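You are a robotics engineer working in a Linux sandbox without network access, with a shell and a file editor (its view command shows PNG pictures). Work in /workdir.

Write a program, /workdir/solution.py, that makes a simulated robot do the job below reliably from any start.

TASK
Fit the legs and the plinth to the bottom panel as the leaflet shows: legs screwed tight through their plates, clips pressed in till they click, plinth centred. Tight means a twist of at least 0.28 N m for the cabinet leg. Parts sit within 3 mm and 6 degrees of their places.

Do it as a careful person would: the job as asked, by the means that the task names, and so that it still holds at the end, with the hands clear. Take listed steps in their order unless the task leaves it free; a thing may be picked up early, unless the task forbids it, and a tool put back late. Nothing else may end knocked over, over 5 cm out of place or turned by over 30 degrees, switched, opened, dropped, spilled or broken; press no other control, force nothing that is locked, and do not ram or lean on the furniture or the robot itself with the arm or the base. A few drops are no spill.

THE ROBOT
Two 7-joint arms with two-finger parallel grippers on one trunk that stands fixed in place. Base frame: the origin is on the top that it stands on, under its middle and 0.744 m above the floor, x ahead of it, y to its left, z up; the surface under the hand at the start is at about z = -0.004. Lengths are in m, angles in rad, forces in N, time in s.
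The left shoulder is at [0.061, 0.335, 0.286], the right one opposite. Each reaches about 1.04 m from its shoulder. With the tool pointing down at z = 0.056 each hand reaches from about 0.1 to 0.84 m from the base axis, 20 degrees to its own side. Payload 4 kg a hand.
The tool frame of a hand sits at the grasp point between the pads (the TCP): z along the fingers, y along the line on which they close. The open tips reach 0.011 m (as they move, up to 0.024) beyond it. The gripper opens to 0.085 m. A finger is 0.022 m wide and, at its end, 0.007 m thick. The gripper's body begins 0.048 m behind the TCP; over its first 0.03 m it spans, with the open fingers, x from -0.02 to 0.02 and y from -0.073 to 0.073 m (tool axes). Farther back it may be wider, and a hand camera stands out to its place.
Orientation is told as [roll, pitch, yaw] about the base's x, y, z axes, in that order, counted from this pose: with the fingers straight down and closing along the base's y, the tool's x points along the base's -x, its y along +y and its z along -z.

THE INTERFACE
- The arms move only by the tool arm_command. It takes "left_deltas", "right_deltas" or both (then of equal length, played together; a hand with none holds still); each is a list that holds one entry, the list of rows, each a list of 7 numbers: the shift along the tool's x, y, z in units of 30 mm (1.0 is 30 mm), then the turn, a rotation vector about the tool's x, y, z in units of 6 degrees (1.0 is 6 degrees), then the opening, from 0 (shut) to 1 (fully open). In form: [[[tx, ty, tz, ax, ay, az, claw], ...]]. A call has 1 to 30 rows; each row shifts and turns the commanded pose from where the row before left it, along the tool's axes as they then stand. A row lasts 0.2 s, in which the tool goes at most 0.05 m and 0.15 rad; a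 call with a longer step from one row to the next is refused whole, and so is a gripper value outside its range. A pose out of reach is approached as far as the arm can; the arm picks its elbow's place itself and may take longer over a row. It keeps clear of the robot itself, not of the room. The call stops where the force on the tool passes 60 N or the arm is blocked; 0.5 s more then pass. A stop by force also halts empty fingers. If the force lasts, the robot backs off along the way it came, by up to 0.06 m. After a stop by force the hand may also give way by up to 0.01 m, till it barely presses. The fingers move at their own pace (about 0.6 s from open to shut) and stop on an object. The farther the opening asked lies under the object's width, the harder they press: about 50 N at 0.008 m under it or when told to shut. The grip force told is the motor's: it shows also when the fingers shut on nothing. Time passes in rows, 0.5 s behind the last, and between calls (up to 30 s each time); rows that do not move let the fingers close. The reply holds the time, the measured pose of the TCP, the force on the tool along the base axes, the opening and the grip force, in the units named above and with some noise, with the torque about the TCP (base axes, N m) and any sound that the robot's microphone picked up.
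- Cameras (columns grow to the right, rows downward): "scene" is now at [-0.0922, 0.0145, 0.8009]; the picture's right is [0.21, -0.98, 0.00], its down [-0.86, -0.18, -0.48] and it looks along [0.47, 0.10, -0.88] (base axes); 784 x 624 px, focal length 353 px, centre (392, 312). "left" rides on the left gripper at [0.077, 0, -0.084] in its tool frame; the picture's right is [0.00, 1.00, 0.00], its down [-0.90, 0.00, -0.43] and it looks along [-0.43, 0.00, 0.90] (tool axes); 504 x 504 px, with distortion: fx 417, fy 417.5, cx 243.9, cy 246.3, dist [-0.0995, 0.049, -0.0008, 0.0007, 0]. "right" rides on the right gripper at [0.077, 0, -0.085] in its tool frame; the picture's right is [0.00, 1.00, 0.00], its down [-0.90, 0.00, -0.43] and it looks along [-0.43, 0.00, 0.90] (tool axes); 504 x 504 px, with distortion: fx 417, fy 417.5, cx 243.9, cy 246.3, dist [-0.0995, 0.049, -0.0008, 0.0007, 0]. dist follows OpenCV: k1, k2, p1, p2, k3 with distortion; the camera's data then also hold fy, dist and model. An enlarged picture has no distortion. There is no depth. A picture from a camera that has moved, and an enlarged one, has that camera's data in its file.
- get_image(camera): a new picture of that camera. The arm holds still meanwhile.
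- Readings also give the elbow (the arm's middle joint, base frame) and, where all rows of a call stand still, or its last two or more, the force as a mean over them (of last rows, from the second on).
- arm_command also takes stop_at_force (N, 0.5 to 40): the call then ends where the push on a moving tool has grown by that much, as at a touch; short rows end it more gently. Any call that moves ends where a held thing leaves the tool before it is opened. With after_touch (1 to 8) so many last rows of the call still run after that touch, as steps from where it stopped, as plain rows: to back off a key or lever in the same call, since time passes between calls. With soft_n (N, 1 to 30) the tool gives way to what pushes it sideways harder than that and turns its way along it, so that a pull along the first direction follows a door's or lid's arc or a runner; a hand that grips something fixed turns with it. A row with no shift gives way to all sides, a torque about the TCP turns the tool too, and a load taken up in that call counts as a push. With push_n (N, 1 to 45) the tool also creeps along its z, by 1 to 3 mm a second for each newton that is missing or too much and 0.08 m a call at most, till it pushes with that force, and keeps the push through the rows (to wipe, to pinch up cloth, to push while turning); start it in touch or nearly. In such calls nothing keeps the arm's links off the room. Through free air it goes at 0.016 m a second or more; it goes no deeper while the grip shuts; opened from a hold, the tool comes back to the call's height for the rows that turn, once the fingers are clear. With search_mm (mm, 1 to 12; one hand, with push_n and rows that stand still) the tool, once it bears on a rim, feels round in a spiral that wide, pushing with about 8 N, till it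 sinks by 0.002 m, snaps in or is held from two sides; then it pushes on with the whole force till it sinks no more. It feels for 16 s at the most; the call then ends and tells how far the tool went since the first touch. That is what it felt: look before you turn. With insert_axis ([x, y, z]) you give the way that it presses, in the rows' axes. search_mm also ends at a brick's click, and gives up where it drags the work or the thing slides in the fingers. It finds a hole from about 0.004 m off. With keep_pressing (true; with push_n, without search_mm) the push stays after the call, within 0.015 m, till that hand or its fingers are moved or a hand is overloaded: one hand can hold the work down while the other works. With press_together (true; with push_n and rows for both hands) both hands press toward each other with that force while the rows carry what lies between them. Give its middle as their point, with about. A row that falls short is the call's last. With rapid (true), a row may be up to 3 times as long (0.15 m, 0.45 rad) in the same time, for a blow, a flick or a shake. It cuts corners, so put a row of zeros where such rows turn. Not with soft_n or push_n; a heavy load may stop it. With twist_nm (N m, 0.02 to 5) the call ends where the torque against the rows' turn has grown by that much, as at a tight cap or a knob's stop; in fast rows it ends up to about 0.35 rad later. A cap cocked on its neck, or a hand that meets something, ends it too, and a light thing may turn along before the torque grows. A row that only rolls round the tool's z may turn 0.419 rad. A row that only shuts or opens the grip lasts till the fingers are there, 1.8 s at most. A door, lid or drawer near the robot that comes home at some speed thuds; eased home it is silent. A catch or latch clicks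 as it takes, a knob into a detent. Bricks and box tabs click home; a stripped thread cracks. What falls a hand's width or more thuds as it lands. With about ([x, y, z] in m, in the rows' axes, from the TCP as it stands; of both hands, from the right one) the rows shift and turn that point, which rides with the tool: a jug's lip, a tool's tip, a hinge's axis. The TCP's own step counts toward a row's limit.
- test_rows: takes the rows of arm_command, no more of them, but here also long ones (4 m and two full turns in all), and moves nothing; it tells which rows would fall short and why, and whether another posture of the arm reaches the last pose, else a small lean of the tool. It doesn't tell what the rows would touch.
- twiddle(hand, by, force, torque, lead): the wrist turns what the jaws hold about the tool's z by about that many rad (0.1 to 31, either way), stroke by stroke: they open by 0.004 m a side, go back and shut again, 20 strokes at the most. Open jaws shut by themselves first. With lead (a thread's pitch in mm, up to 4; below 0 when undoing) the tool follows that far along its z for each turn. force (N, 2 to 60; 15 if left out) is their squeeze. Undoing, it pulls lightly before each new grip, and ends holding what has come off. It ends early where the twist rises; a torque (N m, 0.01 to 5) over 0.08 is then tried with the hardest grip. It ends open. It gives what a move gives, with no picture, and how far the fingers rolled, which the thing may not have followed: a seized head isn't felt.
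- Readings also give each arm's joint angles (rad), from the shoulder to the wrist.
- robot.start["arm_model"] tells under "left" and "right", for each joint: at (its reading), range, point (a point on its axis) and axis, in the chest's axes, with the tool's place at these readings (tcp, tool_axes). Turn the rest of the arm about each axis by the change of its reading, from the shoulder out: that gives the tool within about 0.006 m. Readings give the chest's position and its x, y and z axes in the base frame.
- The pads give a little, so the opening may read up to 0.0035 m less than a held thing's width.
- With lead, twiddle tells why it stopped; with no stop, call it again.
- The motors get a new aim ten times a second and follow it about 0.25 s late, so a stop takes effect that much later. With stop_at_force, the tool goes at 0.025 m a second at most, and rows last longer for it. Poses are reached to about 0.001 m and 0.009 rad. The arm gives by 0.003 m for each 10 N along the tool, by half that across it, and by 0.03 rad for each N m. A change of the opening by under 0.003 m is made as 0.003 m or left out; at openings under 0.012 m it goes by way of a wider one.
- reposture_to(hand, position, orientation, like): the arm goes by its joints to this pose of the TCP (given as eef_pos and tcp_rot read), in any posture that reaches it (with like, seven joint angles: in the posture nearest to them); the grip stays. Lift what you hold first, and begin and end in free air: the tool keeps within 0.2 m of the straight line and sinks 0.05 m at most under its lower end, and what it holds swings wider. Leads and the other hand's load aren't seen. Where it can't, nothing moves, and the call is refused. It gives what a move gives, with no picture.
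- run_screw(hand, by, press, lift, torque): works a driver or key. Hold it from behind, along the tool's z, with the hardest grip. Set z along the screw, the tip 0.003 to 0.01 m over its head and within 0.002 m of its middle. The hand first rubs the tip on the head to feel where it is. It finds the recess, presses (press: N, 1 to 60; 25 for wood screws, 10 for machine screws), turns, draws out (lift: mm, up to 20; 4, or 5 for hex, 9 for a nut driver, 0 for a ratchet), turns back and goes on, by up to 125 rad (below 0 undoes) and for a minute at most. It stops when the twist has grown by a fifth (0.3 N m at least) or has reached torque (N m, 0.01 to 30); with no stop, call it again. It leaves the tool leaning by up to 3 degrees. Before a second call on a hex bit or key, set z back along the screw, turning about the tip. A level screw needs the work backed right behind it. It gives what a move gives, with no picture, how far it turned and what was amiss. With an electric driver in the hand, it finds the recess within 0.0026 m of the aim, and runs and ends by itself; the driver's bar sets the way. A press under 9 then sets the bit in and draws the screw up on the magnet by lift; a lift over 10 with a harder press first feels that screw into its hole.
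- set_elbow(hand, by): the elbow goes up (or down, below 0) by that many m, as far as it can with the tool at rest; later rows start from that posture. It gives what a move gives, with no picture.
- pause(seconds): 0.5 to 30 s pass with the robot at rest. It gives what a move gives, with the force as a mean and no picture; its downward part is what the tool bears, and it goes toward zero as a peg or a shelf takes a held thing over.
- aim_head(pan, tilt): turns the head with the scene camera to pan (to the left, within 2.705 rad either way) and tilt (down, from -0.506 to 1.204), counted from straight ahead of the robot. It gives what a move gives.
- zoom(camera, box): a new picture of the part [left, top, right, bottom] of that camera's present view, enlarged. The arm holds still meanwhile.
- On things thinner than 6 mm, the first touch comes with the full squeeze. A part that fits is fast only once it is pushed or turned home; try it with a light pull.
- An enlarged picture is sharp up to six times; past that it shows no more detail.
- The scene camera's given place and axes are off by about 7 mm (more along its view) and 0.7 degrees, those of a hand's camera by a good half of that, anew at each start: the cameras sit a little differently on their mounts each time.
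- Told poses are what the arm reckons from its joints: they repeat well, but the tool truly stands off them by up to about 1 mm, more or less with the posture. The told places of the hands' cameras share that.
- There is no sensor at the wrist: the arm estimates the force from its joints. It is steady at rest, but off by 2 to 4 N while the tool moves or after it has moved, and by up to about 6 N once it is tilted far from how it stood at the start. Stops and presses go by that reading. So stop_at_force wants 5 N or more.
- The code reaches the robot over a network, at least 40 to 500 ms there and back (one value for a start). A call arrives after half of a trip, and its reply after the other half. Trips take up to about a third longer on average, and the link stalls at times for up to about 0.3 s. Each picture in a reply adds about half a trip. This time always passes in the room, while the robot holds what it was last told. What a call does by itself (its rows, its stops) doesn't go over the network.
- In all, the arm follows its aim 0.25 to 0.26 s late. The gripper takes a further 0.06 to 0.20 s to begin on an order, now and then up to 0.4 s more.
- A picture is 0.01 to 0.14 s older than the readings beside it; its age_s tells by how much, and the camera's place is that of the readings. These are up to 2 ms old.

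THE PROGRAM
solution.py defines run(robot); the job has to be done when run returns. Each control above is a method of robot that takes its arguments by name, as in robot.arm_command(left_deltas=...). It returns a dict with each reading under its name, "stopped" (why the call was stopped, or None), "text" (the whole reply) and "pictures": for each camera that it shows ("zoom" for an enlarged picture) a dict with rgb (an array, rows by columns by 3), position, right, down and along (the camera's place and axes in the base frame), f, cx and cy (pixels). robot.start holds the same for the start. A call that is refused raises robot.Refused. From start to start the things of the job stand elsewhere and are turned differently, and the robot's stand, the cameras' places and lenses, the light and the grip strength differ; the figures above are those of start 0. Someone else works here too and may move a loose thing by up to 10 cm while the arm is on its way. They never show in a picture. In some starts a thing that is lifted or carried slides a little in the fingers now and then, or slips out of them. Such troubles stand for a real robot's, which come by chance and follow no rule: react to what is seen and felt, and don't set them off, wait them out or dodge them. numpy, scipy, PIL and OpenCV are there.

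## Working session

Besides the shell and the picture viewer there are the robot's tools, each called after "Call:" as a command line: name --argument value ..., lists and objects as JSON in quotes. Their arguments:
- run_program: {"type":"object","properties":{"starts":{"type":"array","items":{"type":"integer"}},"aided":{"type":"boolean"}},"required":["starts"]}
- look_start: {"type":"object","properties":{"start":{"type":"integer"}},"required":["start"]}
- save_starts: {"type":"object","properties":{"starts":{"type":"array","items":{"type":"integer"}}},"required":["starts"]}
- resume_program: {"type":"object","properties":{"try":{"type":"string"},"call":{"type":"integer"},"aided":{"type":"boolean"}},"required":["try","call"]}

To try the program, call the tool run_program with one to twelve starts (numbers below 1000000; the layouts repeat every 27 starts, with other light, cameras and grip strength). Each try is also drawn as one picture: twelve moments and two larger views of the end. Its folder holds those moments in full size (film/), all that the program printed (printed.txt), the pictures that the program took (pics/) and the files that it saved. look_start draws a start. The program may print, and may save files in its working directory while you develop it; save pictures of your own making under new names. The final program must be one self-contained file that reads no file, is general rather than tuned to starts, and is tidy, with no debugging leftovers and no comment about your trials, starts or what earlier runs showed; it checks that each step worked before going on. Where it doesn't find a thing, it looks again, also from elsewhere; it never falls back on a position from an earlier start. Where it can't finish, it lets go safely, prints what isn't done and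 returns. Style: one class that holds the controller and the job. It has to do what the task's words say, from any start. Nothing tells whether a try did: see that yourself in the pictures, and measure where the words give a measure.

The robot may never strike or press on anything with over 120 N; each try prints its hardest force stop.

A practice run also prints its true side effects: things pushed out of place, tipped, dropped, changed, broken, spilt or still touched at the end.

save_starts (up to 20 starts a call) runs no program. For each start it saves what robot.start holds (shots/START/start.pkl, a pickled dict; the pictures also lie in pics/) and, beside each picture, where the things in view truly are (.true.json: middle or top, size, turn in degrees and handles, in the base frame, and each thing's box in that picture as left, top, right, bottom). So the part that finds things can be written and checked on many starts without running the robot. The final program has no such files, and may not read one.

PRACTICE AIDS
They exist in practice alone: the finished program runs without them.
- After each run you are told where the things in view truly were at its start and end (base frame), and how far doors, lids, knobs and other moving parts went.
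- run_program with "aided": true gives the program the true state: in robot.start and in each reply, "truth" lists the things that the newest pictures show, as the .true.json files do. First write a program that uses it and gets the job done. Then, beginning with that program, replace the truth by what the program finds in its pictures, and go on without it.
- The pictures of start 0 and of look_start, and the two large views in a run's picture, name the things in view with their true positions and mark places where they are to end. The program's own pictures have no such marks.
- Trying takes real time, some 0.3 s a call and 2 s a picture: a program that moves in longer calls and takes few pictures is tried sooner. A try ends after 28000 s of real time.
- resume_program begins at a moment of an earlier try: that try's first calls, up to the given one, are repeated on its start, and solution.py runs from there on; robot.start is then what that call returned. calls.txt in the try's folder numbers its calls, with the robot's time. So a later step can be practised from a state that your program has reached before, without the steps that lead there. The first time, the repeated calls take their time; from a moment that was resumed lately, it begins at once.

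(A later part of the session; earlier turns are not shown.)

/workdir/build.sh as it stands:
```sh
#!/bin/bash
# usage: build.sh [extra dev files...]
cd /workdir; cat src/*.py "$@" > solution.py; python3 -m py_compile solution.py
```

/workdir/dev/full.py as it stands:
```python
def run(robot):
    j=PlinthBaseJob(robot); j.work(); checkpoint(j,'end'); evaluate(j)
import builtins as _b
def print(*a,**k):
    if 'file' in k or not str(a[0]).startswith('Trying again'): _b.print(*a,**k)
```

```bash
cd /workdir && cat src/m_robot.py
```

```text
# ---------------------------------------------------------------- the robot and its job

HOVER = 0.075
PANEL_THICKNESS = 0.016
PANEL_SHARE = 0.4
HELD_SHARE = 0.35
THREAD_TURN = 19.0
TIGHT = 0.48
FIRM_PUSH = 30
FULL_PUSH = 50
CRAMPED = 4.0
STEREO_STEPS = np.array([(0, 0, 0), (0.12, -0.07, 0), (-0.07, -0.12, 0)])
SWINGS = np.array([0, 0.3, -0.3, 0.65, -0.65])
FOLDS = [(-0.15, 0, 1.75, 0, 1.4), (0.15, 0, 1.2, 0, 1.7), (0.12, 0, 0.5, 0, 1.0), (0.45, 0, 0.7, 0, 1.7)]
UPRIGHT = (-0.1, 0, 0.4, 0, 0.3)
LEVERS = np.array([0.5, 0.6, 0.4, 0.5, 0.25, 0.3, 0.08])


class PlinthBaseJob:
    """Drives the two arms through the leaflet's steps. A step that goes wrong raises RuntimeError."""

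    def __init__(self, robot):
        self.robot = robot
        self.state = dict(robot.start)
        chest = shift(self.state["chest position"])
        self.arm = {hand: make_arm(self.state["arm_model"][hand], chest) for hand in HANDS}
        self.opening = dict.fromkeys(HANDS, FULL_OPENING)
        self.held = dict.fromkeys(HANDS)
        self.first = {camera: make_view(picture) for camera, picture in self.state["pictures"].items()}
        self.told_mount = {hand: inverse(self.tool(hand)) @ self.first[hand].pose for hand in HANDS}
        self.mount = dict(self.told_mount)
        self.bench = None
        self.top = 0.0
        self.heights = np.full(MAP_SIZE, TALLEST, np.float32)
        self.things = []
        self.panel = None
        self.mirages = []
        self.clicks = 0
        self.sprung = 0
        self.mishaps = 0
        self.reviewed = set()
        self.random = np.random.default_rng(0)
        self.field = distance_field(self.heights)

    # ------------------------------------------------------------ readings and plain moves

    def call(self, name, **arguments):
        try:
            reply = getattr(self.robot, name)(**arguments)
        except self.robot.Refused as refusal:
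            raise RuntimeError(f"{name} was refused: {refusal}") from None
        self.state.update(reply)
        heard = str(reply.get("heard"))
        clicks = heard.count("snap") + heard.count("click")
        self.clicks, self.sprung = self.clicks + clicks, max(self.sprung + heard.count("pop") - clicks, 0)
        return reply

    def tool(self, hand):
        pose = shift(self.state[hand + "_eef_pos"])
        pose[:3, :3] = Rotation.from_euler("xyz", self.state[hand + "_tcp_rot"]).as_matrix()
        return pose @ FINGERS_DOWN

    def posture(self, hand):
        return np.array(self.state[hand + "_joint angles"])

    def gap(self, hand):
        return self.state[hand + "_opening"]

    def force(self, hand):
        return np.array(self.state[hand + "_force"])

    def rows(self, hand, poses):
        claw = min(self.opening[hand] / FULL_OPENING, 1.0)
        return [[*map(float, place_of(step) / 0.03), *map(float, turn_of(step) / np.radians(6)), float(claw)]
                for step in inverse(np.array([self.tool(hand), *poses[:-1]])) @ poses]

    def follow(self, ways, **options):
        """Take each hand through its poses, one in each row; returns why the move was stopped, if so."""
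        rows = {hand + "_deltas": self.rows(hand, poses) for hand, poses in ways.items()}
        for first in range(0, max(map(len, rows.values())), 30):
            reply = self.call("arm_command", **{name: [rows[name][first:first + 30]] for name in rows}, **options)
            if reply["stopped"]:
                return reply["stopped"]
        return None

    def line(self, hand, goal, pace=0.04, **options):
        """Go straight to a tool pose, by at most pace a row."""
        start = self.tool(hand)
        change = inverse(start) @ goal
        count = int(max(length(place_of(change)) / pace, length(turn_of(change)) / 0.13)) + 1
        return self.follow({hand: partway(start, goal, count)}, **options)

    def glide(self, hand, goal, pace=0.04):
        """A straight move through free air."""
        stopped = self.line(hand, goal, pace)
        if stopped:
            raise RuntimeError(stopped)

    def grip(self, hand, opening):
        self.opening[hand] = min(opening, FULL_OPENING)
        self.follow({hand: [self.tool(hand)]})

    # ------------------------------------------------------------ keeping clear

    def map_obstacles(self, *without):
        heights = self.heights.copy()
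        for arm in self.arm.values():
            stamp(heights, SHAPES["column foot"], shift(arm.points[0] * [1, 1, 0]))
        for part in self.things:
            if not any(part is other for other in without):
                stamp(heights, SHAPES[part.kind], shift(-self.top * Z) @ part.pose)
        self.field = distance_field(heights)

    def moving_balls(self, hand, postures, balls):
        places, tools = forward(self.arm[hand], postures)
        return np.concatenate([link_balls(places), carried_balls(balls, tools)], 1)

    def body_balls(self, hand):
        return self.moving_balls(hand, self.posture(hand)[None], self.load_balls(hand))[0]

    def load_balls(self, hand):
        """Balls in the tool's frame for the hand as it is now, with what it holds."""
        balls, held = hand_balls(self.gap(hand)), self.held[hand]
        if held is None:
            return balls
        shape = SHAPES[held.kind]
        skin = apply(held.pose, shape.edge[::4] if held.kind == "plinth" else shape.skin[:60])
        return np.vstack([balls, np.c_[skin, np.full(len(skin), 0.0101 if held.kind == "plinth" else 0.005)]])

    def room_gap(self, balls):
        """For each set of balls (n, m, 4) the least gap to the wall, the mast and the things on the bench."""
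        things = field_gap(self.field, balls - [0, 0, self.top, 0])
        wall = (self.bench.back - 0.015 - 0.06 * (balls[..., 2] - 0.8).clip(0)
                - balls[..., :3] @ self.bench.way - balls[..., 3])
        over = balls[..., 2] - self.top - balls[..., 3]
        over = np.where(balls[..., 3] < 0.0045, (over - 0.001) * 10, over)
        return np.minimum(np.minimum(np.minimum(things, wall), over).min(1), ball_gap(balls, MAST_BALLS))

    def hand_gap(self, balls, poses):
        """For each tool pose, the least gap that the hand keeps to all that stands fixed."""
        columns, gaps = np.vstack([column_balls(arm) for arm in self.arm.values()]), []
        for batch in np.array_split(poses, len(poses) // 500 + 1):
            placed, guard = carried_balls(balls, batch), carried_balls(GUARD_BALLS, batch)
            gaps.append(np.min([self.room_gap(placed), ball_gap(placed, columns), 2 * ball_gap(guard, columns)], 0))
        return np.concatenate(gaps)

    def arm_gap(self, hand, postures, balls=None):
        """The least gap that the arm keeps in each posture; with balls, also the hand, and to the other arm."""
        other = other_hand(hand)
        places, tools = forward(self.arm[hand], postures)
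        links = link_balls(places)
        wrist = np.c_[places[:, 5], np.full(len(places), 0.058)][:, None]
        gap = np.minimum(self.room_gap(links[:, 1:]),
                         ball_gap(np.concatenate([links, wrist], 1), column_balls(self.arm[other], 0.4)))
        if balls is None:
            return gap
        if self.held[hand]:
            gap = np.minimum(gap, (place_of(tools) @ self.bench.way - self.bench.front) / 4)
        moving = np.concatenate([links, carried_balls(balls, tools)], 1)
        return np.minimum(np.minimum(gap, self.hand_gap(balls, tools)), ball_gap(moving, self.body_balls(other)) - 0.02)

    def best_posture(self, hand, paths):
        """For tool paths (n, k, 4, 4): the posture to begin each in, and its cost (infinite where there is none)."""
        count, stops = paths.shape[:2]
        poses = np.broadcast_to(paths[:, None], (count, len(SWINGS), stops, 4, 4)).reshape(-1, 4, 4)
        angles, room = solve_posture(self.arm[hand], poses, np.tile(np.repeat(SWINGS, stops), count))
        angles, room = angles.reshape(-1, stops, 7), room.reshape(-1, stops).min(1)
        fine = (room > 0.03) & (np.abs(np.diff(angles, axis=1)).max((1, 2), initial=0) < 1.0)
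        cost = np.full(len(angles), np.inf)
        if fine.any():
            gap = self.arm_gap(hand, angles[fine].reshape(-1, 7)).reshape(-1, stops).min(1)
            straight_wrist = (0.35 - np.abs(angles[fine, :, 5]).min(1)).clip(0)
            cost[fine] = (np.where(gap > 0.012, 40 * (0.045 - gap).clip(0), np.inf) + 6 * (0.25 - room[fine]).clip(0)
                          + 3 * straight_wrist)
        cost = cost.reshape(count, -1) + np.abs(SWINGS) + self.doubt(len(SWINGS))
        best = cost.argmin(1)
        return angles.reshape(count, -1, stops, 7)[np.arange(count), best, 0], cost.min(1) + self.doubt(count) + self.doubt()

    def doubt(self, count=None):
        """Chance costs that grow with the mishaps in a row, so that another way gets its turn."""
        return 0.7 * min(self.mishaps, 4) * self.random.uniform(size=count)

    def effort(self, hand, postures):
        return 0.15 * np.abs(postures - self.posture(hand)).max(-1)

    def route(self, hand, goal):
        """Postures that lead to the goal by clear, straight joint moves; none if there is no way."""
        arm, start = self.arm[hand], self.posture(hand)
        if self.arm_gap(hand, goal[None], self.load_balls(hand))[0] < -0.004:
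            return []
        nodes = [start, goal]
        for end in (start, goal):
            for height in (0.06, 0.14, 0.25, 0.36):
                raised = shift(height * Z) @ forward(arm, end[None])[1]
                options, room = solve_posture(arm, np.repeat(raised, len(SWINGS), 0), SWINGS)
                nodes += sorted(options[room > 0], key=lambda option: length(option - end))[:1]
            nodes += [np.r_[end[0] + aside, fold * arm.sense[1:6], end[6]]
                      for fold in (FOLDS[0], FOLDS[1], UPRIGHT) for aside in (-0.35, 0, 0.35)]
        shares = (self.random.uniform(0, 1, (2000, 1)) + self.random.normal(0, 0.25, (2000, 7))).clip(0, 1)
        strays = self.random.normal([0, -0.4, 0, 0, 0, 0, 0], [0.3, 0.3, 0.15, 0.35, 0.3, 0.4, 0.15], (2000, 7))
        samples = (start + (goal - start) * shares + strays).clip(arm.low + 0.01, arm.high - 0.01)
        return (self.link_up(hand, [*nodes, *samples[:120]]) or self.link_up(hand, nodes)
                or self.link_up(hand, [start, goal, *self.explore(hand, (start, goal), samples)], 0.02))

    def clear_way(self, hand, start, goal):
        """The postures on a straight joint move, their gaps, and for each whether the way up to it is clear."""
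        apart = np.abs(goal - start).max()
        way = np.linspace(start, goal, int(apart / 0.04) + 3)
        gaps, gone = self.arm_gap(hand, way, self.load_balls(hand)), np.linspace(0, apart, len(way))
        wanted = np.minimum(gaps[0] + 0.04 * gone, max(gaps[-1], -0.004) + 0.04 * gone[::-1]).clip(None, 0.024) - 0.004
        return way, gaps, np.logical_and.accumulate(gaps >= wanted)

    def explore(self, hand, ends, samples):
        """Grow a tree of clear moves from each end towards the samples till the two meet; the postures that join them."""
        arm, trees = self.arm[hand], [[[end]] for end in ends]
        for aim in samples:
            chains = []
            if self.random.uniform() < 0.5:
                twig = trees[0][self.random.integers(len(trees[0]))][-1]
                aim = self.random.normal(0.8 * twig + 0.2 * aim, 0.2).clip(arm.low + 0.01, arm.high - 0.01)
            for tree in trees:
                chain = min(tree, key=lambda chain: np.abs(chain[-1] - aim) @ LEVERS)
                way, gaps, clear = self.clear_way(hand, chain[-1], aim)
                reached = way[1:][(clear & (gaps > 0.02))[1:]][-1:]
                chains.append([*chain, *reached])
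                tree += chains[-1:] * len(reached)
                aim = chains[-1][-1]
            if np.allclose(chains[0][-1], chains[1][-1]):
                return chains[0][1:] + chains[1][1:]
            trees.reverse()
        return []

    def link_up(self, hand, nodes, room=0.03):
        """The shortest clear chain of the postures from the first to the second."""
        arm = self.arm[hand]
        nodes = np.array(nodes).clip(arm.low + 0.01, arm.high - 0.01)
        roomy = (self.arm_gap(hand, nodes, self.load_balls(hand)) > room) & (np.abs(nodes[:, 3]) > 0.3)
        nodes = nodes[roomy | (np.arange(len(nodes)) < 2)]
        apart = np.abs(nodes[:, None] - nodes[None])
        costs, cleared = apart.max(2) + 0.1 * apart.sum(2) + 0.4, set()
        for _ in range(250):
            before = dijkstra(costs, indices=0, return_predecessors=True)[1]
            if before[1] < 0:
                break
            chain = [1]
            while chain[0] != 0:
                chain.insert(0, before[chain[0]])
            for a, b in zip(chain, chain[1:]):
                if (a, b) not in cleared and not self.clear_way(hand, nodes[a], nodes[b])[2][-1]:
                    costs[a, b] = costs[b, a] = np.inf
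                    break
                cleared.add((a, b))
            else:
                return list(nodes[chain[1:]])
        return []

    def swing_to(self, hand, goal):
        """A straight joint move, in halves where the tool would stray far from a straight line or it is refused."""
        start = self.posture(hand)
        poses = forward(self.arm[hand], np.linspace(start, goal, 21))[1]
        path = place_of(poses)
        stray = length(path - np.linspace(path[0], path[-1], 21)).max()
        if stray < 0.16 and path[:, 2].min() > path[[0, -1], 2].min() - 0.035:
            angles = Rotation.from_matrix((poses[-1] @ FINGERS_DOWN)[:3, :3]).as_euler("xyz")
            try:
                stopped = self.call("reposture_to", hand=hand, position=path[-1].tolist(), orientation=angles.tolist(),
                                    like=goal.tolist())["stopped"]
            except RuntimeError:
                if np.abs(goal - start).max() < 0.5:
                    raise
            else:
                if stopped:
                    raise RuntimeError(stopped)
                return
        self.swing_to(hand, (start + goal) / 2)
        self.swing_to(hand, goal)

    def travel(self, hand, goal):
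        nodes = self.route(hand, goal)
        for node in nodes:
            self.swing_to(hand, node)
        return bool(nodes)

    def make_room(self, hand, wanted):
        """Fold the arm away from the sets of balls, above all from the last, with as little travel as will do."""
        arm, now = self.arm[hand], self.posture(hand)
        options = np.array([[bearing, *fold, 0] for bearing in np.arange(-2.8, 2.9, 0.2) for fold in FOLDS]) * arm.sense
        options[:, 6] = now[6].clip(-2.5, 2.5)
        balls = self.load_balls(hand)
        options = np.vstack([now, options[self.arm_gap(hand, options, balls) > 0.035]])
        folded, wanted = self.moving_balls(hand, options, balls[balls[:, 3] > 0.01]), wanted[:, wanted[0, :, 3] > 0.01]
        apart, at_last = ball_gap(folded, np.vstack(wanted)), ball_gap(folded, wanted[-1])
        cost = np.abs(options - now).max(1) + 12 * (0.2 - apart).clip(0) + 4 * (apart < 0.05) + 60 * (0.14 - at_last).clip(0)
        for goal in options[np.argsort(cost)[:6]]:
            if np.abs(goal - now).max() < 0.1 or self.travel(hand, goal):
                return

    def go(self, hand, goal, alone=True):
        """Bring the arm to a posture. If it is to be alone there, the other one gives way first."""
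        moving = self.moving_balls(hand, np.linspace(self.posture(hand), goal, 12), self.load_balls(hand))
        gaps = ball_gap(moving, self.body_balls(other_hand(hand)))
        if alone and (gaps[3:].min() < 0.05 or gaps[-1] < 0.14):
            self.make_room(other_hand(hand), moving)
        if not self.travel(hand, goal):
            raise RuntimeError(f"no clear way for the {hand} arm")

    # ------------------------------------------------------------ looking

    def robot_balls(self, camera):
        """The balls of the robot that may hide something from a camera, but for those of its own hand."""
        balls = [MAST_BALLS[:-1] if camera == "scene" else MAST_BALLS]
        for hand in HANDS:
            links = link_balls(forward(self.arm[hand], self.posture(hand)[None])[0])[0]
            balls += [column_balls(self.arm[hand]), links if hand == camera else self.body_balls(hand)]
        return np.vstack(balls)

    def look(self, camera, points=None):
        """A picture, enlarged round the points if there are any, with what the robot hides marked blind."""
        size = self.first[camera].size
        low, high = np.zeros(2), size
        if points is not None:
            lens = SimpleNamespace(pose=self.tool(camera) @ self.mount[camera], f=0.98 * self.first[camera].f,
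                                   centre=self.first[camera].centre)
            pixels = project(lens, points).clip(0, size)
            side = min(max(np.ptp(pixels, axis=0).max() + 30, 110), size.min())
            low = ((pixels.min(0) + pixels.max(0) - side) / 2).clip(0, size - side)
            high = low + side
        picture = self.call("zoom", camera=camera, box=[int(v) for v in (*low, *high)])["pictures"]["zoom"]
        if camera == "scene":
            view = make_view(picture)
        else:
            view = make_view(picture, inverse(self.told_mount[camera]) @ self.mount[camera])
            view.tool = view.pose @ inverse(self.mount[camera])
            for corners in finger_blocks(self.gap(camera)):
                hide(view, apply(view.tool, corners))
        balls, eye = self.robot_balls(camera), place_of(view.pose)
        farthest = np.inf if points is None else length(points - eye).max()
        hide_balls(view, balls[length(balls[:, :3] - eye) - balls[:, 3] < farthest])
        return view

    def calibrate(self, hand):
        """Find how the hand's camera truly sits, from where it sees the finger pads."""
        self.grip(hand, 0.06)
        pads, tool = make_pads(self.gap(hand)), self.tool(hand)
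        view = self.look(hand)
        view.blind[:] = 0
        index, _, normals, _ = drawn_edges(pads, view.tool, view)
        shifts = grid(0.012, 0.012, 0.016, step=0.0012) @ view.pose[:3, :3].T
        scores = score_shifts(edge_maps(scaled(view.colour, 0.4)), 0.4, view, apply(view.tool, pads.edge[index]),
                              direction_layers(normals), shifts)
        slack = np.diag([0.004 ** -2] * 3 + [0.015 ** -2] * 3)
        fits = [fit_pose(pads, guess, [view], (2, 1.5, 1, 0.7, 0.7), slack)
                for guess in shift(shifts[np.argsort(-scores)[:8]]) @ view.tool]
        pose = max(fits, key=lambda fit: fit[1])[0]
        self.mount[hand] = inverse(pose) @ view.pose
        views = [self.look(hand, apply(tool, corners)) for corners in pads.pieces]
        for view in views:
            view.blind[:] = 0
        pose, share = fit_pose(pads, views[0].tool, views, (0.8, 0.6, 0.4, 0.3, 0.25, 0.25), slack)
        self.mount[hand] = inverse(pose) @ views[0].pose
        self.grip(hand, FULL_OPENING)
        return share

    def find_wall(self):
        views = []
        for pan in (-0.9, 0.0, 0.9):
            self.call("aim_head", pan=pan, tilt=1.15)
            views.append(self.look("scene"))
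        self.bench = find_bench(views)

    def find_viewpoint(self, target, distance):
        """The hand and posture that put a camera most nearly over the target, with room to shift about."""
        leans = [(0, 0)] + list(itertools.product((0.2, 0.4, 0.65), np.arange(8) * np.pi / 4))
        lean, bearing, roll = np.array([(*pair, r) for pair in leans for r in np.arange(12) * np.pi / 6]).T
        cameras = (shift(target) @ turn(Z, bearing) @ turn(Y, lean) @ turn(Z, roll - bearing) @ shift(distance * Z)
                   @ turn(X, np.pi - 0.08))
        sight = target + np.linspace(0.15, 1, 12)[:, None] * (place_of(cameras) - target)[:, None]
        sight = np.concatenate([sight, np.full(sight.shape[:2] + (1,), 0.02)], -1)
        fixed = np.vstack([MAST_BALLS] + [column_balls(arm) for arm in self.arm.values()])
        hidden = (np.minimum(field_gap(self.field, sight[:, 2:] - [0, 0, self.top, 0]).min(1), ball_gap(sight, fixed)) < 0)
        options = []
        for hand in HANDS:
            paths = cameras[:, None] @ shift(STEREO_STEPS * distance) @ inverse(self.mount[hand])
            gap = self.hand_gap(hand_balls(FULL_OPENING), paths.reshape(-1, 4, 4)).reshape(len(paths), -1).min(1)
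            clear = np.flatnonzero(gap > 0.02)
            if len(clear):
                postures, cost = self.best_posture(hand, paths[clear])
                cost += 2 * lean[clear] + 5 * hidden[clear] + length(target - self.arm[hand].points[0])
                cost += 1.7 * self.effort(hand, postures) + 3 * bool(self.held[hand])
                options.append((cost.min(), hand, postures[cost.argmin()]))
        cost, hand, posture = min(options, key=lambda option: option[0], default=(np.inf, None, None))
        if cost == np.inf:
            raise RuntimeError("no camera can be brought over that place")
        return hand, posture

    def scan(self, target, distance):
        hand, posture = self.find_viewpoint(target, distance)
        self.go(hand, posture)
        if self.opening[hand] < FULL_OPENING and self.held[hand] is None:
            self.grip(hand, FULL_OPENING)
        camera = self.tool(hand) @ self.mount[hand]
        views = [self.look(hand)]
        for step in STEREO_STEPS[1:] * distance:
            self.glide(hand, camera @ shift(step) @ inverse(self.mount[hand]))
            views.append(self.look(hand))
        return views

    def survey(self, centre, half, distance):
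        """Scan the bench on either side of a point, each time where the most is still unseen."""
        spots = grid(half, 0.35, 0, step=0.025) @ [self.bench.along, self.bench.way, Z]
        spots += (centre @ self.bench.along) * self.bench.along + (self.bench.back - 0.385) * self.bench.way
        nearness = np.exp(-(length(spots[:, None] - spots) / (0.4 * distance)) ** 4)
        unseen, target = np.ones(len(spots)), centre
        while (nearness @ unseen).max() > 80 * distance ** 2:
            target = spots[(nearness @ unseen * (1 - 0.3 * length(spots - target))).argmax()]
            unseen[length(spots - target) < 0.08] = 0
            nearness[length(spots - target) < 0.1] = 0
            try:
                views = self.scan(target + 0.03 * Z, distance)
            except RuntimeError:
                continue
            unseen[in_sight(views[0], project(views[0], spots), 12)] = 0
            yield views
```

```bash
cd /workdir && ./build.sh dev/trace.py dev/full.py && cp -r src tmp/src_032 && ls runs/031_start49 | grep -v "^ck_" ; cat runs/031_start49/printed.txt; du -sh runs; df -h /workdir | tail -1
```

```text
calls.txt
film
film.png
pics
printed.txt
solution.py
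trace.txt
views.pkl
All parts are fitted.
EVAL  plate xy1.4 z0 leg xy1.5 z0 clip xy1.3 z0 plinth xy0.8 z0
4.8G	runs
/dev/vda        252G  6.6G   75G   9% /
# Notes (dev only)
Leaflet: 1 panel, 2 4x plates (tails outward, along panel's long axis), 3 4x legs, 4 2x clips, 5 plinth into clips.
Arms = Kinova Gen3 on table at (0.06,+-0.33); Robotiq 2F85. shots/N has start.pkl + truth for 27 layouts (23 has no truth).
```

Call:
run_program --starts '[28,29,33,35,39,52,63]'

```text
start 28: the program ran to its end; ended at 1648 s after 930 calls; force stops 0; side effects: none; picture: runs/032_start28/film.png
truly, at the start (base frame, m): bottom panel middle [0.354, 0.289, 0.002], turned -104.0 degrees; leg plate middle [0.221, 0.697, 0.008], turned 117.0 degrees; leg plate middle [0.648, 0.384, 0.008], turned 178.0 degrees; leg plate middle [0.528, 0.679, 0.009], turned 129.0 degrees; leg plate middle [0.635, 0.503, 0.008], turned 7.0 degrees; plinth board middle [0.514, 0.29, 0.038], turned -104.0 degrees; cabinet leg middle [0.071, 0.096, 0.01], turned 120.0 degrees; cabinet leg middle [0.392, -0.143, 0.01], turned 37.0 degrees; cabinet leg middle [0.349, -0.173, 0.01], turned 61.0 degrees; cabinet leg middle [0.129, -0.057, 0.01], turned 89.0 degrees; plinth clip middle [0.301, 0.573, 0.003], turned -102.0 degrees; leg holder middle [0.356, 0.002, 0.014], turned -85.0 degrees; leaflet middle [0.6, 0.025, 0.126], turned -104.0 degrees; plate holder middle [0.441, 0.577, 0.001], turned -104.0 degrees; plinth rest middle [0.514, 0.29, 0.007], turned -104.0 degrees
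truly, at the end (base frame, m): bottom panel middle [0.354, 0.293, 0.002], turned -109.0 degrees; leg plate middle [0.441, 0.392, 0.015], turned 71.0 degrees; leg plate middle [0.362, 0.161, 0.015], turned -109.0 degrees; leg plate middle [0.267, 0.194, 0.015], turned -109.0 degrees; leg plate middle [0.346, 0.425, 0.015], turned 71.0 degrees; plinth board middle [0.272, 0.323, 0.052], turned -109.0 degrees; cabinet leg middle [0.365, 0.171, 0.045], turned 109.0 degrees; cabinet leg middle [0.271, 0.203, 0.045], turned 65.0 degrees; cabinet leg middle [0.343, 0.415, 0.045], turned -49.0 degrees; cabinet leg middle [0.438, 0.383, 0.045], turned -60.0 degrees; plinth clip middle [0.255, 0.274, 0.018], turned 71.0 degrees; plinth clip middle [0.287, 0.369, 0.018], turned 71.0 degrees; plinth rest middle [0.514, 0.29, 0.007], turned -104.0 degrees; plate holder middle [0.441, 0.577, 0.001], turned -104.0 degrees; leg holder middle [0.356, 0.002, 0.014], turned -85.0 degrees; leaflet middle [0.6, 0.025, 0.126], turned -104.0 degrees
All parts are fitted.

start 29: the program ran to its end; ended at 1536 s after 815 calls; force stops 0; side effects: none; picture: runs/032_start29/film.png
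truly, at the start (base frame, m): bottom panel middle [0.259, -0.166, 0.008], turned 71.0 degrees; leg plate middle [0.21, 0.286, 0.014], turned 20.0 degrees; leg plate middle [0.396, 0.139, 0.02], turned -81.0 degrees; leg plate middle [0.139, 0.06, 0.014], turned 176.0 degrees; leg plate middle [0.565, -0.025, 0.014], turned -1.0 degrees; plinth board middle [0.49, -0.116, 0.044], turned -75.0 degrees; cabinet leg middle [0.537, -0.327, 0.016], turned 19.0 degrees; cabinet leg middle [0.178, -0.437, 0.016], turned 136.0 degrees; cabinet leg middle [0.288, -0.55, 0.016], turned 172.0 degrees; cabinet leg middle [0.487, -0.521, 0.016], turned -28.0 degrees; plinth clip middle [0.508, 0.267, 0.009], turned -69.0 degrees; plinth clip middle [0.502, 0.104, 0.009], turned -32.0 degrees; leg holder middle [0.396, -0.433, 0.02], turned -81.0 degrees; leaflet middle [0.686, -0.357, 0.132], turned -81.0 degrees; plinth rest middle [0.49, -0.116, 0.013], turned -75.0 degrees; plate holder middle [0.316, 0.161, 0.007], turned -81.0 degrees
truly, at the end (base frame, m): bottom panel middle [0.265, -0.163, 0.008], turned 66.0 degrees; leg plate middle [0.171, -0.255, 0.021], turned -114.0 degrees; leg plate middle [0.262, -0.295, 0.021], turned -114.0 degrees; leg plate middle [0.36, -0.071, 0.021], turned 66.0 degrees; leg plate middle [0.268, -0.031, 0.021], turned 66.0 degrees; plinth board middle [0.346, -0.198, 0.058], turned -114.0 degrees; cabinet leg middle [0.265, -0.04, 0.051], turned -38.0 degrees; cabinet leg middle [0.174, -0.245, 0.051], turned 32.0 degrees; cabinet leg middle [0.356, -0.08, 0.051], turned 83.0 degrees; cabinet leg middle [0.266, -0.285, 0.051], turned 28.0 degrees; plinth clip middle [0.326, -0.244, 0.024], turned -113.0 degrees; plinth clip middle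 [0.366, -0.152, 0.024], turned 67.0 degrees; plinth rest middle [0.49, -0.116, 0.013], turned -75.0 degrees; plate holder middle [0.316, 0.161, 0.007], turned -81.0 degrees; leg holder middle [0.396, -0.433, 0.02], turned -81.0 degrees
All parts are fitted.

start 33: the program ran to its end; ended at 1395 s after 803 calls; force stops 0; side effects: none; picture: runs/032_start33/film.png
truly, at the start (base frame, m): bottom panel middle [0.302, 0.328, 0.003], turned -101.0 degrees; leg plate middle [0.525, 0.707, 0.009], turned 122.0 degrees; leg plate middle [0.177, 0.741, 0.009], turned 96.0 degrees; plinth board middle [0.489, 0.367, 0.039], turned -96.0 degrees; cabinet leg middle [0.452, 0.053, 0.012], turned -119.0 degrees; cabinet leg middle [0.295, -0.108, 0.012], turned 150.0 degrees; cabinet leg middle [0.462, -0.05, 0.012], turned -74.0 degrees; cabinet leg middle [0.16, 0.096, 0.012], turned 109.0 degrees; plinth clip middle [0.212, 0.561, 0.005], turned 111.0 degrees; plinth clip middle [0.609, 0.47, 0.005], turned -46.0 degrees; plate holder middle [0.356, 0.625, 0.002], turned -93.0 degrees; leg holder middle [0.311, 0.026, 0.015], turned -93.0 degrees; leaflet middle [0.61, 0.041, 0.128], turned -93.0 degrees; plinth rest middle [0.489, 0.367, 0.008], turned -96.0 degrees
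truly, at the end (base frame, m): bottom panel middle [0.304, 0.335, 0.003], turned -105.0 degrees; leg plate middle [0.224, 0.231, 0.017], turned -104.0 degrees; leg plate middle [0.288, 0.466, 0.017], turned 74.0 degrees; leg plate middle [0.321, 0.204, 0.017], turned -105.0 degrees; leg plate middle [0.385, 0.439, 0.017], turned 74.0 degrees; plinth board middle [0.219, 0.358, 0.054], turned -105.0 degrees; cabinet leg middle [0.382, 0.429, 0.047], turned -69.0 degrees; cabinet leg middle [0.323, 0.213, 0.047], turned -138.0 degrees; cabinet leg middle [0.286, 0.456, 0.047], turned -7.0 degrees; cabinet leg middle [0.227, 0.24, 0.047], turned 21.0 degrees; plinth clip middle [0.233, 0.406, 0.02], turned 75.0 degrees; plinth clip middle [0.206, 0.31, 0.02], turned 75.0 degrees; plinth rest middle [0.489, 0.367, 0.008], turned -96.0 degrees; plate holder middle [0.356, 0.625, 0.002], turned -93.0 degrees; leg holder middle [0.311, 0.026, 0.015], turned -93.0 degrees
All parts are fitted.

start 35: the program ran to its end; ended at 1623 s after 882 calls; force stops 0; side effects: none; picture: runs/032_start35/film.png
truly, at the start (base frame, m): bottom panel middle [0.344, -0.172, 0.007], turned -77.0 degrees; leg plate middle [0.53, 0.233, 0.013], turned 30.0 degrees; leg plate middle [0.075, 0.112, 0.013], turned 128.0 degrees; leg plate middle [0.274, 0.204, 0.019], turned -79.0 degrees; leg plate middle [0.249, 0.32, 0.013], turned 73.0 degrees; plinth board middle [0.467, -0.08, 0.043], turned -79.0 degrees; cabinet leg middle [0.533, -0.137, 0.016], turned -161.0 degrees; cabinet leg middle [0.553, -0.434, 0.016], turned 35.0 degrees; cabinet leg middle [0.294, -0.459, 0.016], turned -147.0 degrees; plinth clip middle [0.069, -0.109, 0.009], turned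 -57.0 degrees; plinth clip middle [0.445, 0.175, 0.009], turned -179.0 degrees; plinth rest middle [0.467, -0.08, 0.012], turned -79.0 degrees; leg holder middle [0.399, -0.427, 0.019], turned -76.0 degrees; leaflet middle [0.673, -0.355, 0.132], turned -79.0 degrees; bush plate middle [0.449, -0.761, 0.005], turned -79.0 degrees; plate holder middle [0.284, 0.149, 0.006], turned -79.0 degrees
truly, at the end (base frame, m): bottom panel middle [0.329, -0.172, 0.007], turned -78.0 degrees; leg plate middle [0.353, -0.043, 0.021], turned 101.0 degrees; leg plate middle [0.255, -0.063, 0.021], turned 101.0 degrees; leg plate middle [0.402, -0.282, 0.021], turned -78.0 degrees; leg plate middle [0.304, -0.301, 0.021], turned -78.0 degrees; plinth board middle [0.243, -0.189, 0.057], turned -78.0 degrees; cabinet leg middle [0.4, -0.272, 0.051], turned 137.0 degrees; cabinet leg middle [0.302, -0.292, 0.051], turned 52.0 degrees; cabinet leg middle [0.257, -0.072, 0.051], turned -58.0 degrees; cabinet leg middle [0.355, -0.052, 0.051], turned 105.0 degrees; plinth clip middle [0.232, -0.14, 0.024], turned 102.0 degrees; plinth clip middle [0.252, -0.238, 0.024], turned 101.0 degrees; plinth rest middle [0.467, -0.08, 0.012], turned -79.0 degrees; leg holder middle [0.399, -0.427, 0.019], turned -76.0 degrees; plate holder middle [0.284, 0.149, 0.006], turned -79.0 degrees; leaflet middle [0.673, -0.355, 0.132], turned -79.0 degrees
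All parts are fitted.

start 39: the program ran to its end; ended at 1809 s after 935 calls; force stops 0; side effects: none; picture: runs/032_start39/film.png
truly, at the start (base frame, m): bottom panel middle [0.306, -0.105, -0.001], turned -91.0 degrees; leg plate middle [0.218, 0.363, 0.005], turned 15.0 degrees; leg plate middle [0.119, 0.041, 0.005], turned 48.0 degrees; leg plate middle [0.318, 0.308, 0.007], turned -75.0 degrees; leg plate middle [0.539, 0.101, 0.005], turned 74.0 degrees; plinth board middle [0.461, -0.054, 0.035], turned -88.0 degrees; cabinet leg middle [0.439, -0.297, 0.008], turned -12.0 degrees; cabinet leg middle [0.225, -0.556, 0.008], turned 144.0 degrees; cabinet leg middle [0.353, -0.566, 0.008], turned 80.0 degrees; cabinet leg middle [0.244, -0.447, 0.046], turned -165.0 degrees; plinth clip middle [0.09, 0.199, 0.0], turned 18.0 degrees; plinth clip middle [0.236, 0.143, 0.013], turned -88.0 degrees; leaflet middle [0.6, -0.383, 0.124], turned -90.0 degrees; leg holder middle [0.323, -0.412, 0.011], turned -84.0 degrees; plinth rest middle [0.461, -0.054, 0.004], turned -88.0 degrees; bush plate middle [0.317, -0.746, -0.003], turned -88.0 degrees
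truly, at the end (base frame, m): bottom panel middle [0.301, -0.103, -0.001], turned -96.0 degrees; leg plate middle [0.338, -0.229, 0.013], turned -96.0 degrees; leg plate middle [0.263, 0.024, 0.013], turned 84.0 degrees; leg plate middle [0.238, -0.219, 0.013], turned -96.0 degrees; leg plate middle [0.363, 0.013, 0.013], turned 84.0 degrees; plinth board middle [0.213, -0.095, 0.049], turned -96.0 degrees; cabinet leg middle [0.239, -0.209, 0.043], turned 93.0 degrees; cabinet leg middle [0.362, 0.003, 0.043], turned -122.0 degrees; cabinet leg middle [0.339, -0.219, 0.043], turned 90.0 degrees; cabinet leg middle [0.263, 0.014, 0.043], turned -152.0 degrees; plinth clip middle [0.208, -0.143, 0.016], turned 84.0 degrees; plinth clip middle [0.219, -0.044, 0.016], turned -97.0 degrees; plinth rest middle [0.461, -0.054, 0.004], turned -88.0 degrees; plate holder middle [0.305, 0.178, -0.002], turned -89.0 degrees; leg holder middle [0.323, -0.412, 0.011], turned -84.0 degrees; leaflet middle [0.6, -0.383, 0.124], turned -90.0 degrees
All parts are fitted.

start 52: the program crashed; ended at 65 s after 55 calls; force stops 0; side effects: none; picture: runs/032_start52/film.png
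truly, at the start (base frame, m): bottom panel middle [0.374, 0.17, 0.005], turned -100.0 degrees; leg plate middle [0.573, 0.493, 0.013], turned -23.0 degrees; leg plate middle [0.203, 0.397, 0.011], turned 56.0 degrees; leg plate middle [0.613, 0.572, 0.011], turned 175.0 degrees; leg plate middle [0.355, 0.634, 0.011], turned -119.0 degrees; plinth board middle [0.521, 0.079, 0.041], turned -99.0 degrees; cabinet leg middle [0.21, 0.202, 0.014], turned -129.0 degrees; cabinet leg middle [0.368, -0.185, 0.014], turned 123.0 degrees; cabinet leg middle [0.162, 0.031, 0.014], turned -39.0 degrees; cabinet leg middle [0.139, -0.195, 0.014], turned 27.0 degrees; plinth clip middle [0.605, 0.335, 0.006], turned 135.0 degrees; plinth clip middle [0.249, 0.522, 0.006], turned -86.0 degrees; plate holder middle [0.426, 0.45, 0.004], turned -99.0 degrees; plinth rest middle [0.521, 0.079, 0.01], turned -99.0 degrees; leg holder middle [0.225, -0.134, 0.017], turned -117.0 degrees; leaflet middle [0.614, -0.158, 0.129], turned -99.0 degrees
truly, at the end (base frame, m): bottom panel middle [0.374, 0.17, 0.005], turned -100.0 degrees; leg plate middle [0.573, 0.493, 0.013], turned -23.0 degrees; leg plate middle [0.203, 0.397, 0.011], turned 56.0 degrees; leg plate middle [0.613, 0.572, 0.011], turned 175.0 degrees; leg plate middle [0.355, 0.634, 0.011], turned -119.0 degrees; plinth board middle [0.521, 0.079, 0.041], turned -99.0 degrees; cabinet leg middle [0.21, 0.202, 0.014], turned -129.0 degrees; cabinet leg middle [0.368, -0.185, 0.014], turned 123.0 degrees; cabinet leg middle [0.162, 0.031, 0.014], turned -39.0 degrees; cabinet leg middle [0.139, -0.195, 0.014], turned 27.0 degrees; plinth clip middle [0.605, 0.335, 0.006], turned 135.0 degrees; plinth clip middle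 [0.249, 0.522, 0.006], turned -86.0 degrees; leg holder middle [0.225, -0.134, 0.017], turned -117.0 degrees
 <module>
  File "solution.py", line 2395, in run
    j=PlinthBaseJob(robot); j.work(); checkpoint(j,'end'); evaluate(j)
                            ~~~~~~^^
  File "solution.py", line 2315, in work
    self.advance(self.undone()[0])
    ~~~~~~~~~~~~^^^^^^^^^^^^^^^^^^
  File "solution.py", line 2366, in g
    try: return f(self,*a,**k)
                ~^^^^^^^^^^^^^
  File "solution.py", line 2261, in advance
    self.begin()
    ~~~~~~~~~~^^
  File "solution.py", line 2249, in begin
    self.take_stock()
    ~~~~~~~~~~~~~~~^^
  File "solution.py", line 1524, in take_stock
    self.heights = height_map(points - self.top * Z, self.bench, self.things)
                   ~~~~~~~~~~^^^^^^^^^^^^^^^^^^^^^^^^^^^^^^^^^^^^^^^^^^^^^^^^
  File "solution.py", line 530, in height_map
    foot = np.median((depth - heights / LEAFLET_SLOPE)[face & (depth < np.percentile(depth[face], 10) + 0.07)])
                                                                       ~~~~~~~~~~~~~^^^^^^^^^^^^^^^^^
    return _quantile_unchecked(
        a, q, axis, out, overwrite_input, method, keepdims, weights)
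    return _ureduce(a,
                    func=_quantile_ureduce_func,
    ...<5 lines>...
                    overwrite_input=overwrite_input,
                    method=method)
    r = func(a, **kwargs)
    result = _quantile(arr,
                       quantiles=q,
    ...<2 lines>...
                       out=out,
                       weights=wgt)
    slices_having_nans = np.isnan(arr[-1, ...])
                                  ~~~^^^^^^^^^
IndexError: index -1 is out of bounds for axis 0 with size 0

start 63: the program ran to its end; ended at 1430 s after 806 calls; force stops 0; side effects: none; picture: runs/032_start63/film.png
truly, at the start (base frame, m): bottom panel middle [0.298, -0.099, 0.007], turned 90.0 degrees; leg plate middle [0.459, 0.153, 0.013], turned 176.0 degrees; leg plate middle [0.41, 0.342, 0.013], turned -176.0 degrees; leg plate middle [0.06, 0.194, 0.013], turned 49.0 degrees; leg plate middle [0.565, 0.168, 0.013], turned 55.0 degrees; plinth board middle [0.448, -0.049, 0.043], turned -89.0 degrees; cabinet leg middle [0.271, -0.518, 0.016], turned 93.0 degrees; cabinet leg middle [0.155, -0.385, 0.016], turned 88.0 degrees; cabinet leg middle [0.447, -0.443, 0.016], turned 2.0 degrees; cabinet leg middle [0.422, -0.34, 0.016], turned 176.0 degrees; plinth clip middle [0.144, 0.062, 0.008], turned -172.0 degrees; plinth clip middle [0.113, -0.114, 0.008], turned -103.0 degrees; leaflet middle [0.602, -0.353, 0.131], turned -87.0 degrees; leg holder middle [0.278, -0.384, 0.019], turned -91.0 degrees; plinth rest middle [0.448, -0.049, 0.012], turned -89.0 degrees
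truly, at the end (base frame, m): bottom panel middle [0.295, -0.099, 0.007], turned 88.0 degrees; leg plate middle [0.248, 0.025, 0.021], turned 88.0 degrees; leg plate middle [0.241, -0.219, 0.021], turned -92.0 degrees; leg plate middle [0.341, -0.222, 0.021], turned -93.0 degrees; leg plate middle [0.349, 0.021, 0.021], turned 88.0 degrees; plinth board middle [0.383, -0.102, 0.057], turned 88.0 degrees; cabinet leg middle [0.248, 0.015, 0.051], turned -101.0 degrees; cabinet leg middle [0.242, -0.209, 0.051], turned 178.0 degrees; cabinet leg middle [0.342, -0.212, 0.051], turned 80.0 degrees; cabinet leg middle [0.348, 0.012, 0.051], turned -101.0 degrees; plinth clip middle [0.385, -0.051, 0.023], turned -92.0 degrees; plinth clip middle [0.382, -0.151, 0.023], turned 88.0 degrees; plinth rest middle [0.448, -0.049, 0.012], turned -89.0 degrees; plate holder middle [0.295, 0.201, 0.006], turned -87.0 degrees; leg holder middle [0.278, -0.384, 0.019], turned -91.0 degrees; leaflet middle [0.602, -0.353, 0.131], turned -87.0 degrees
All parts are fitted.
```

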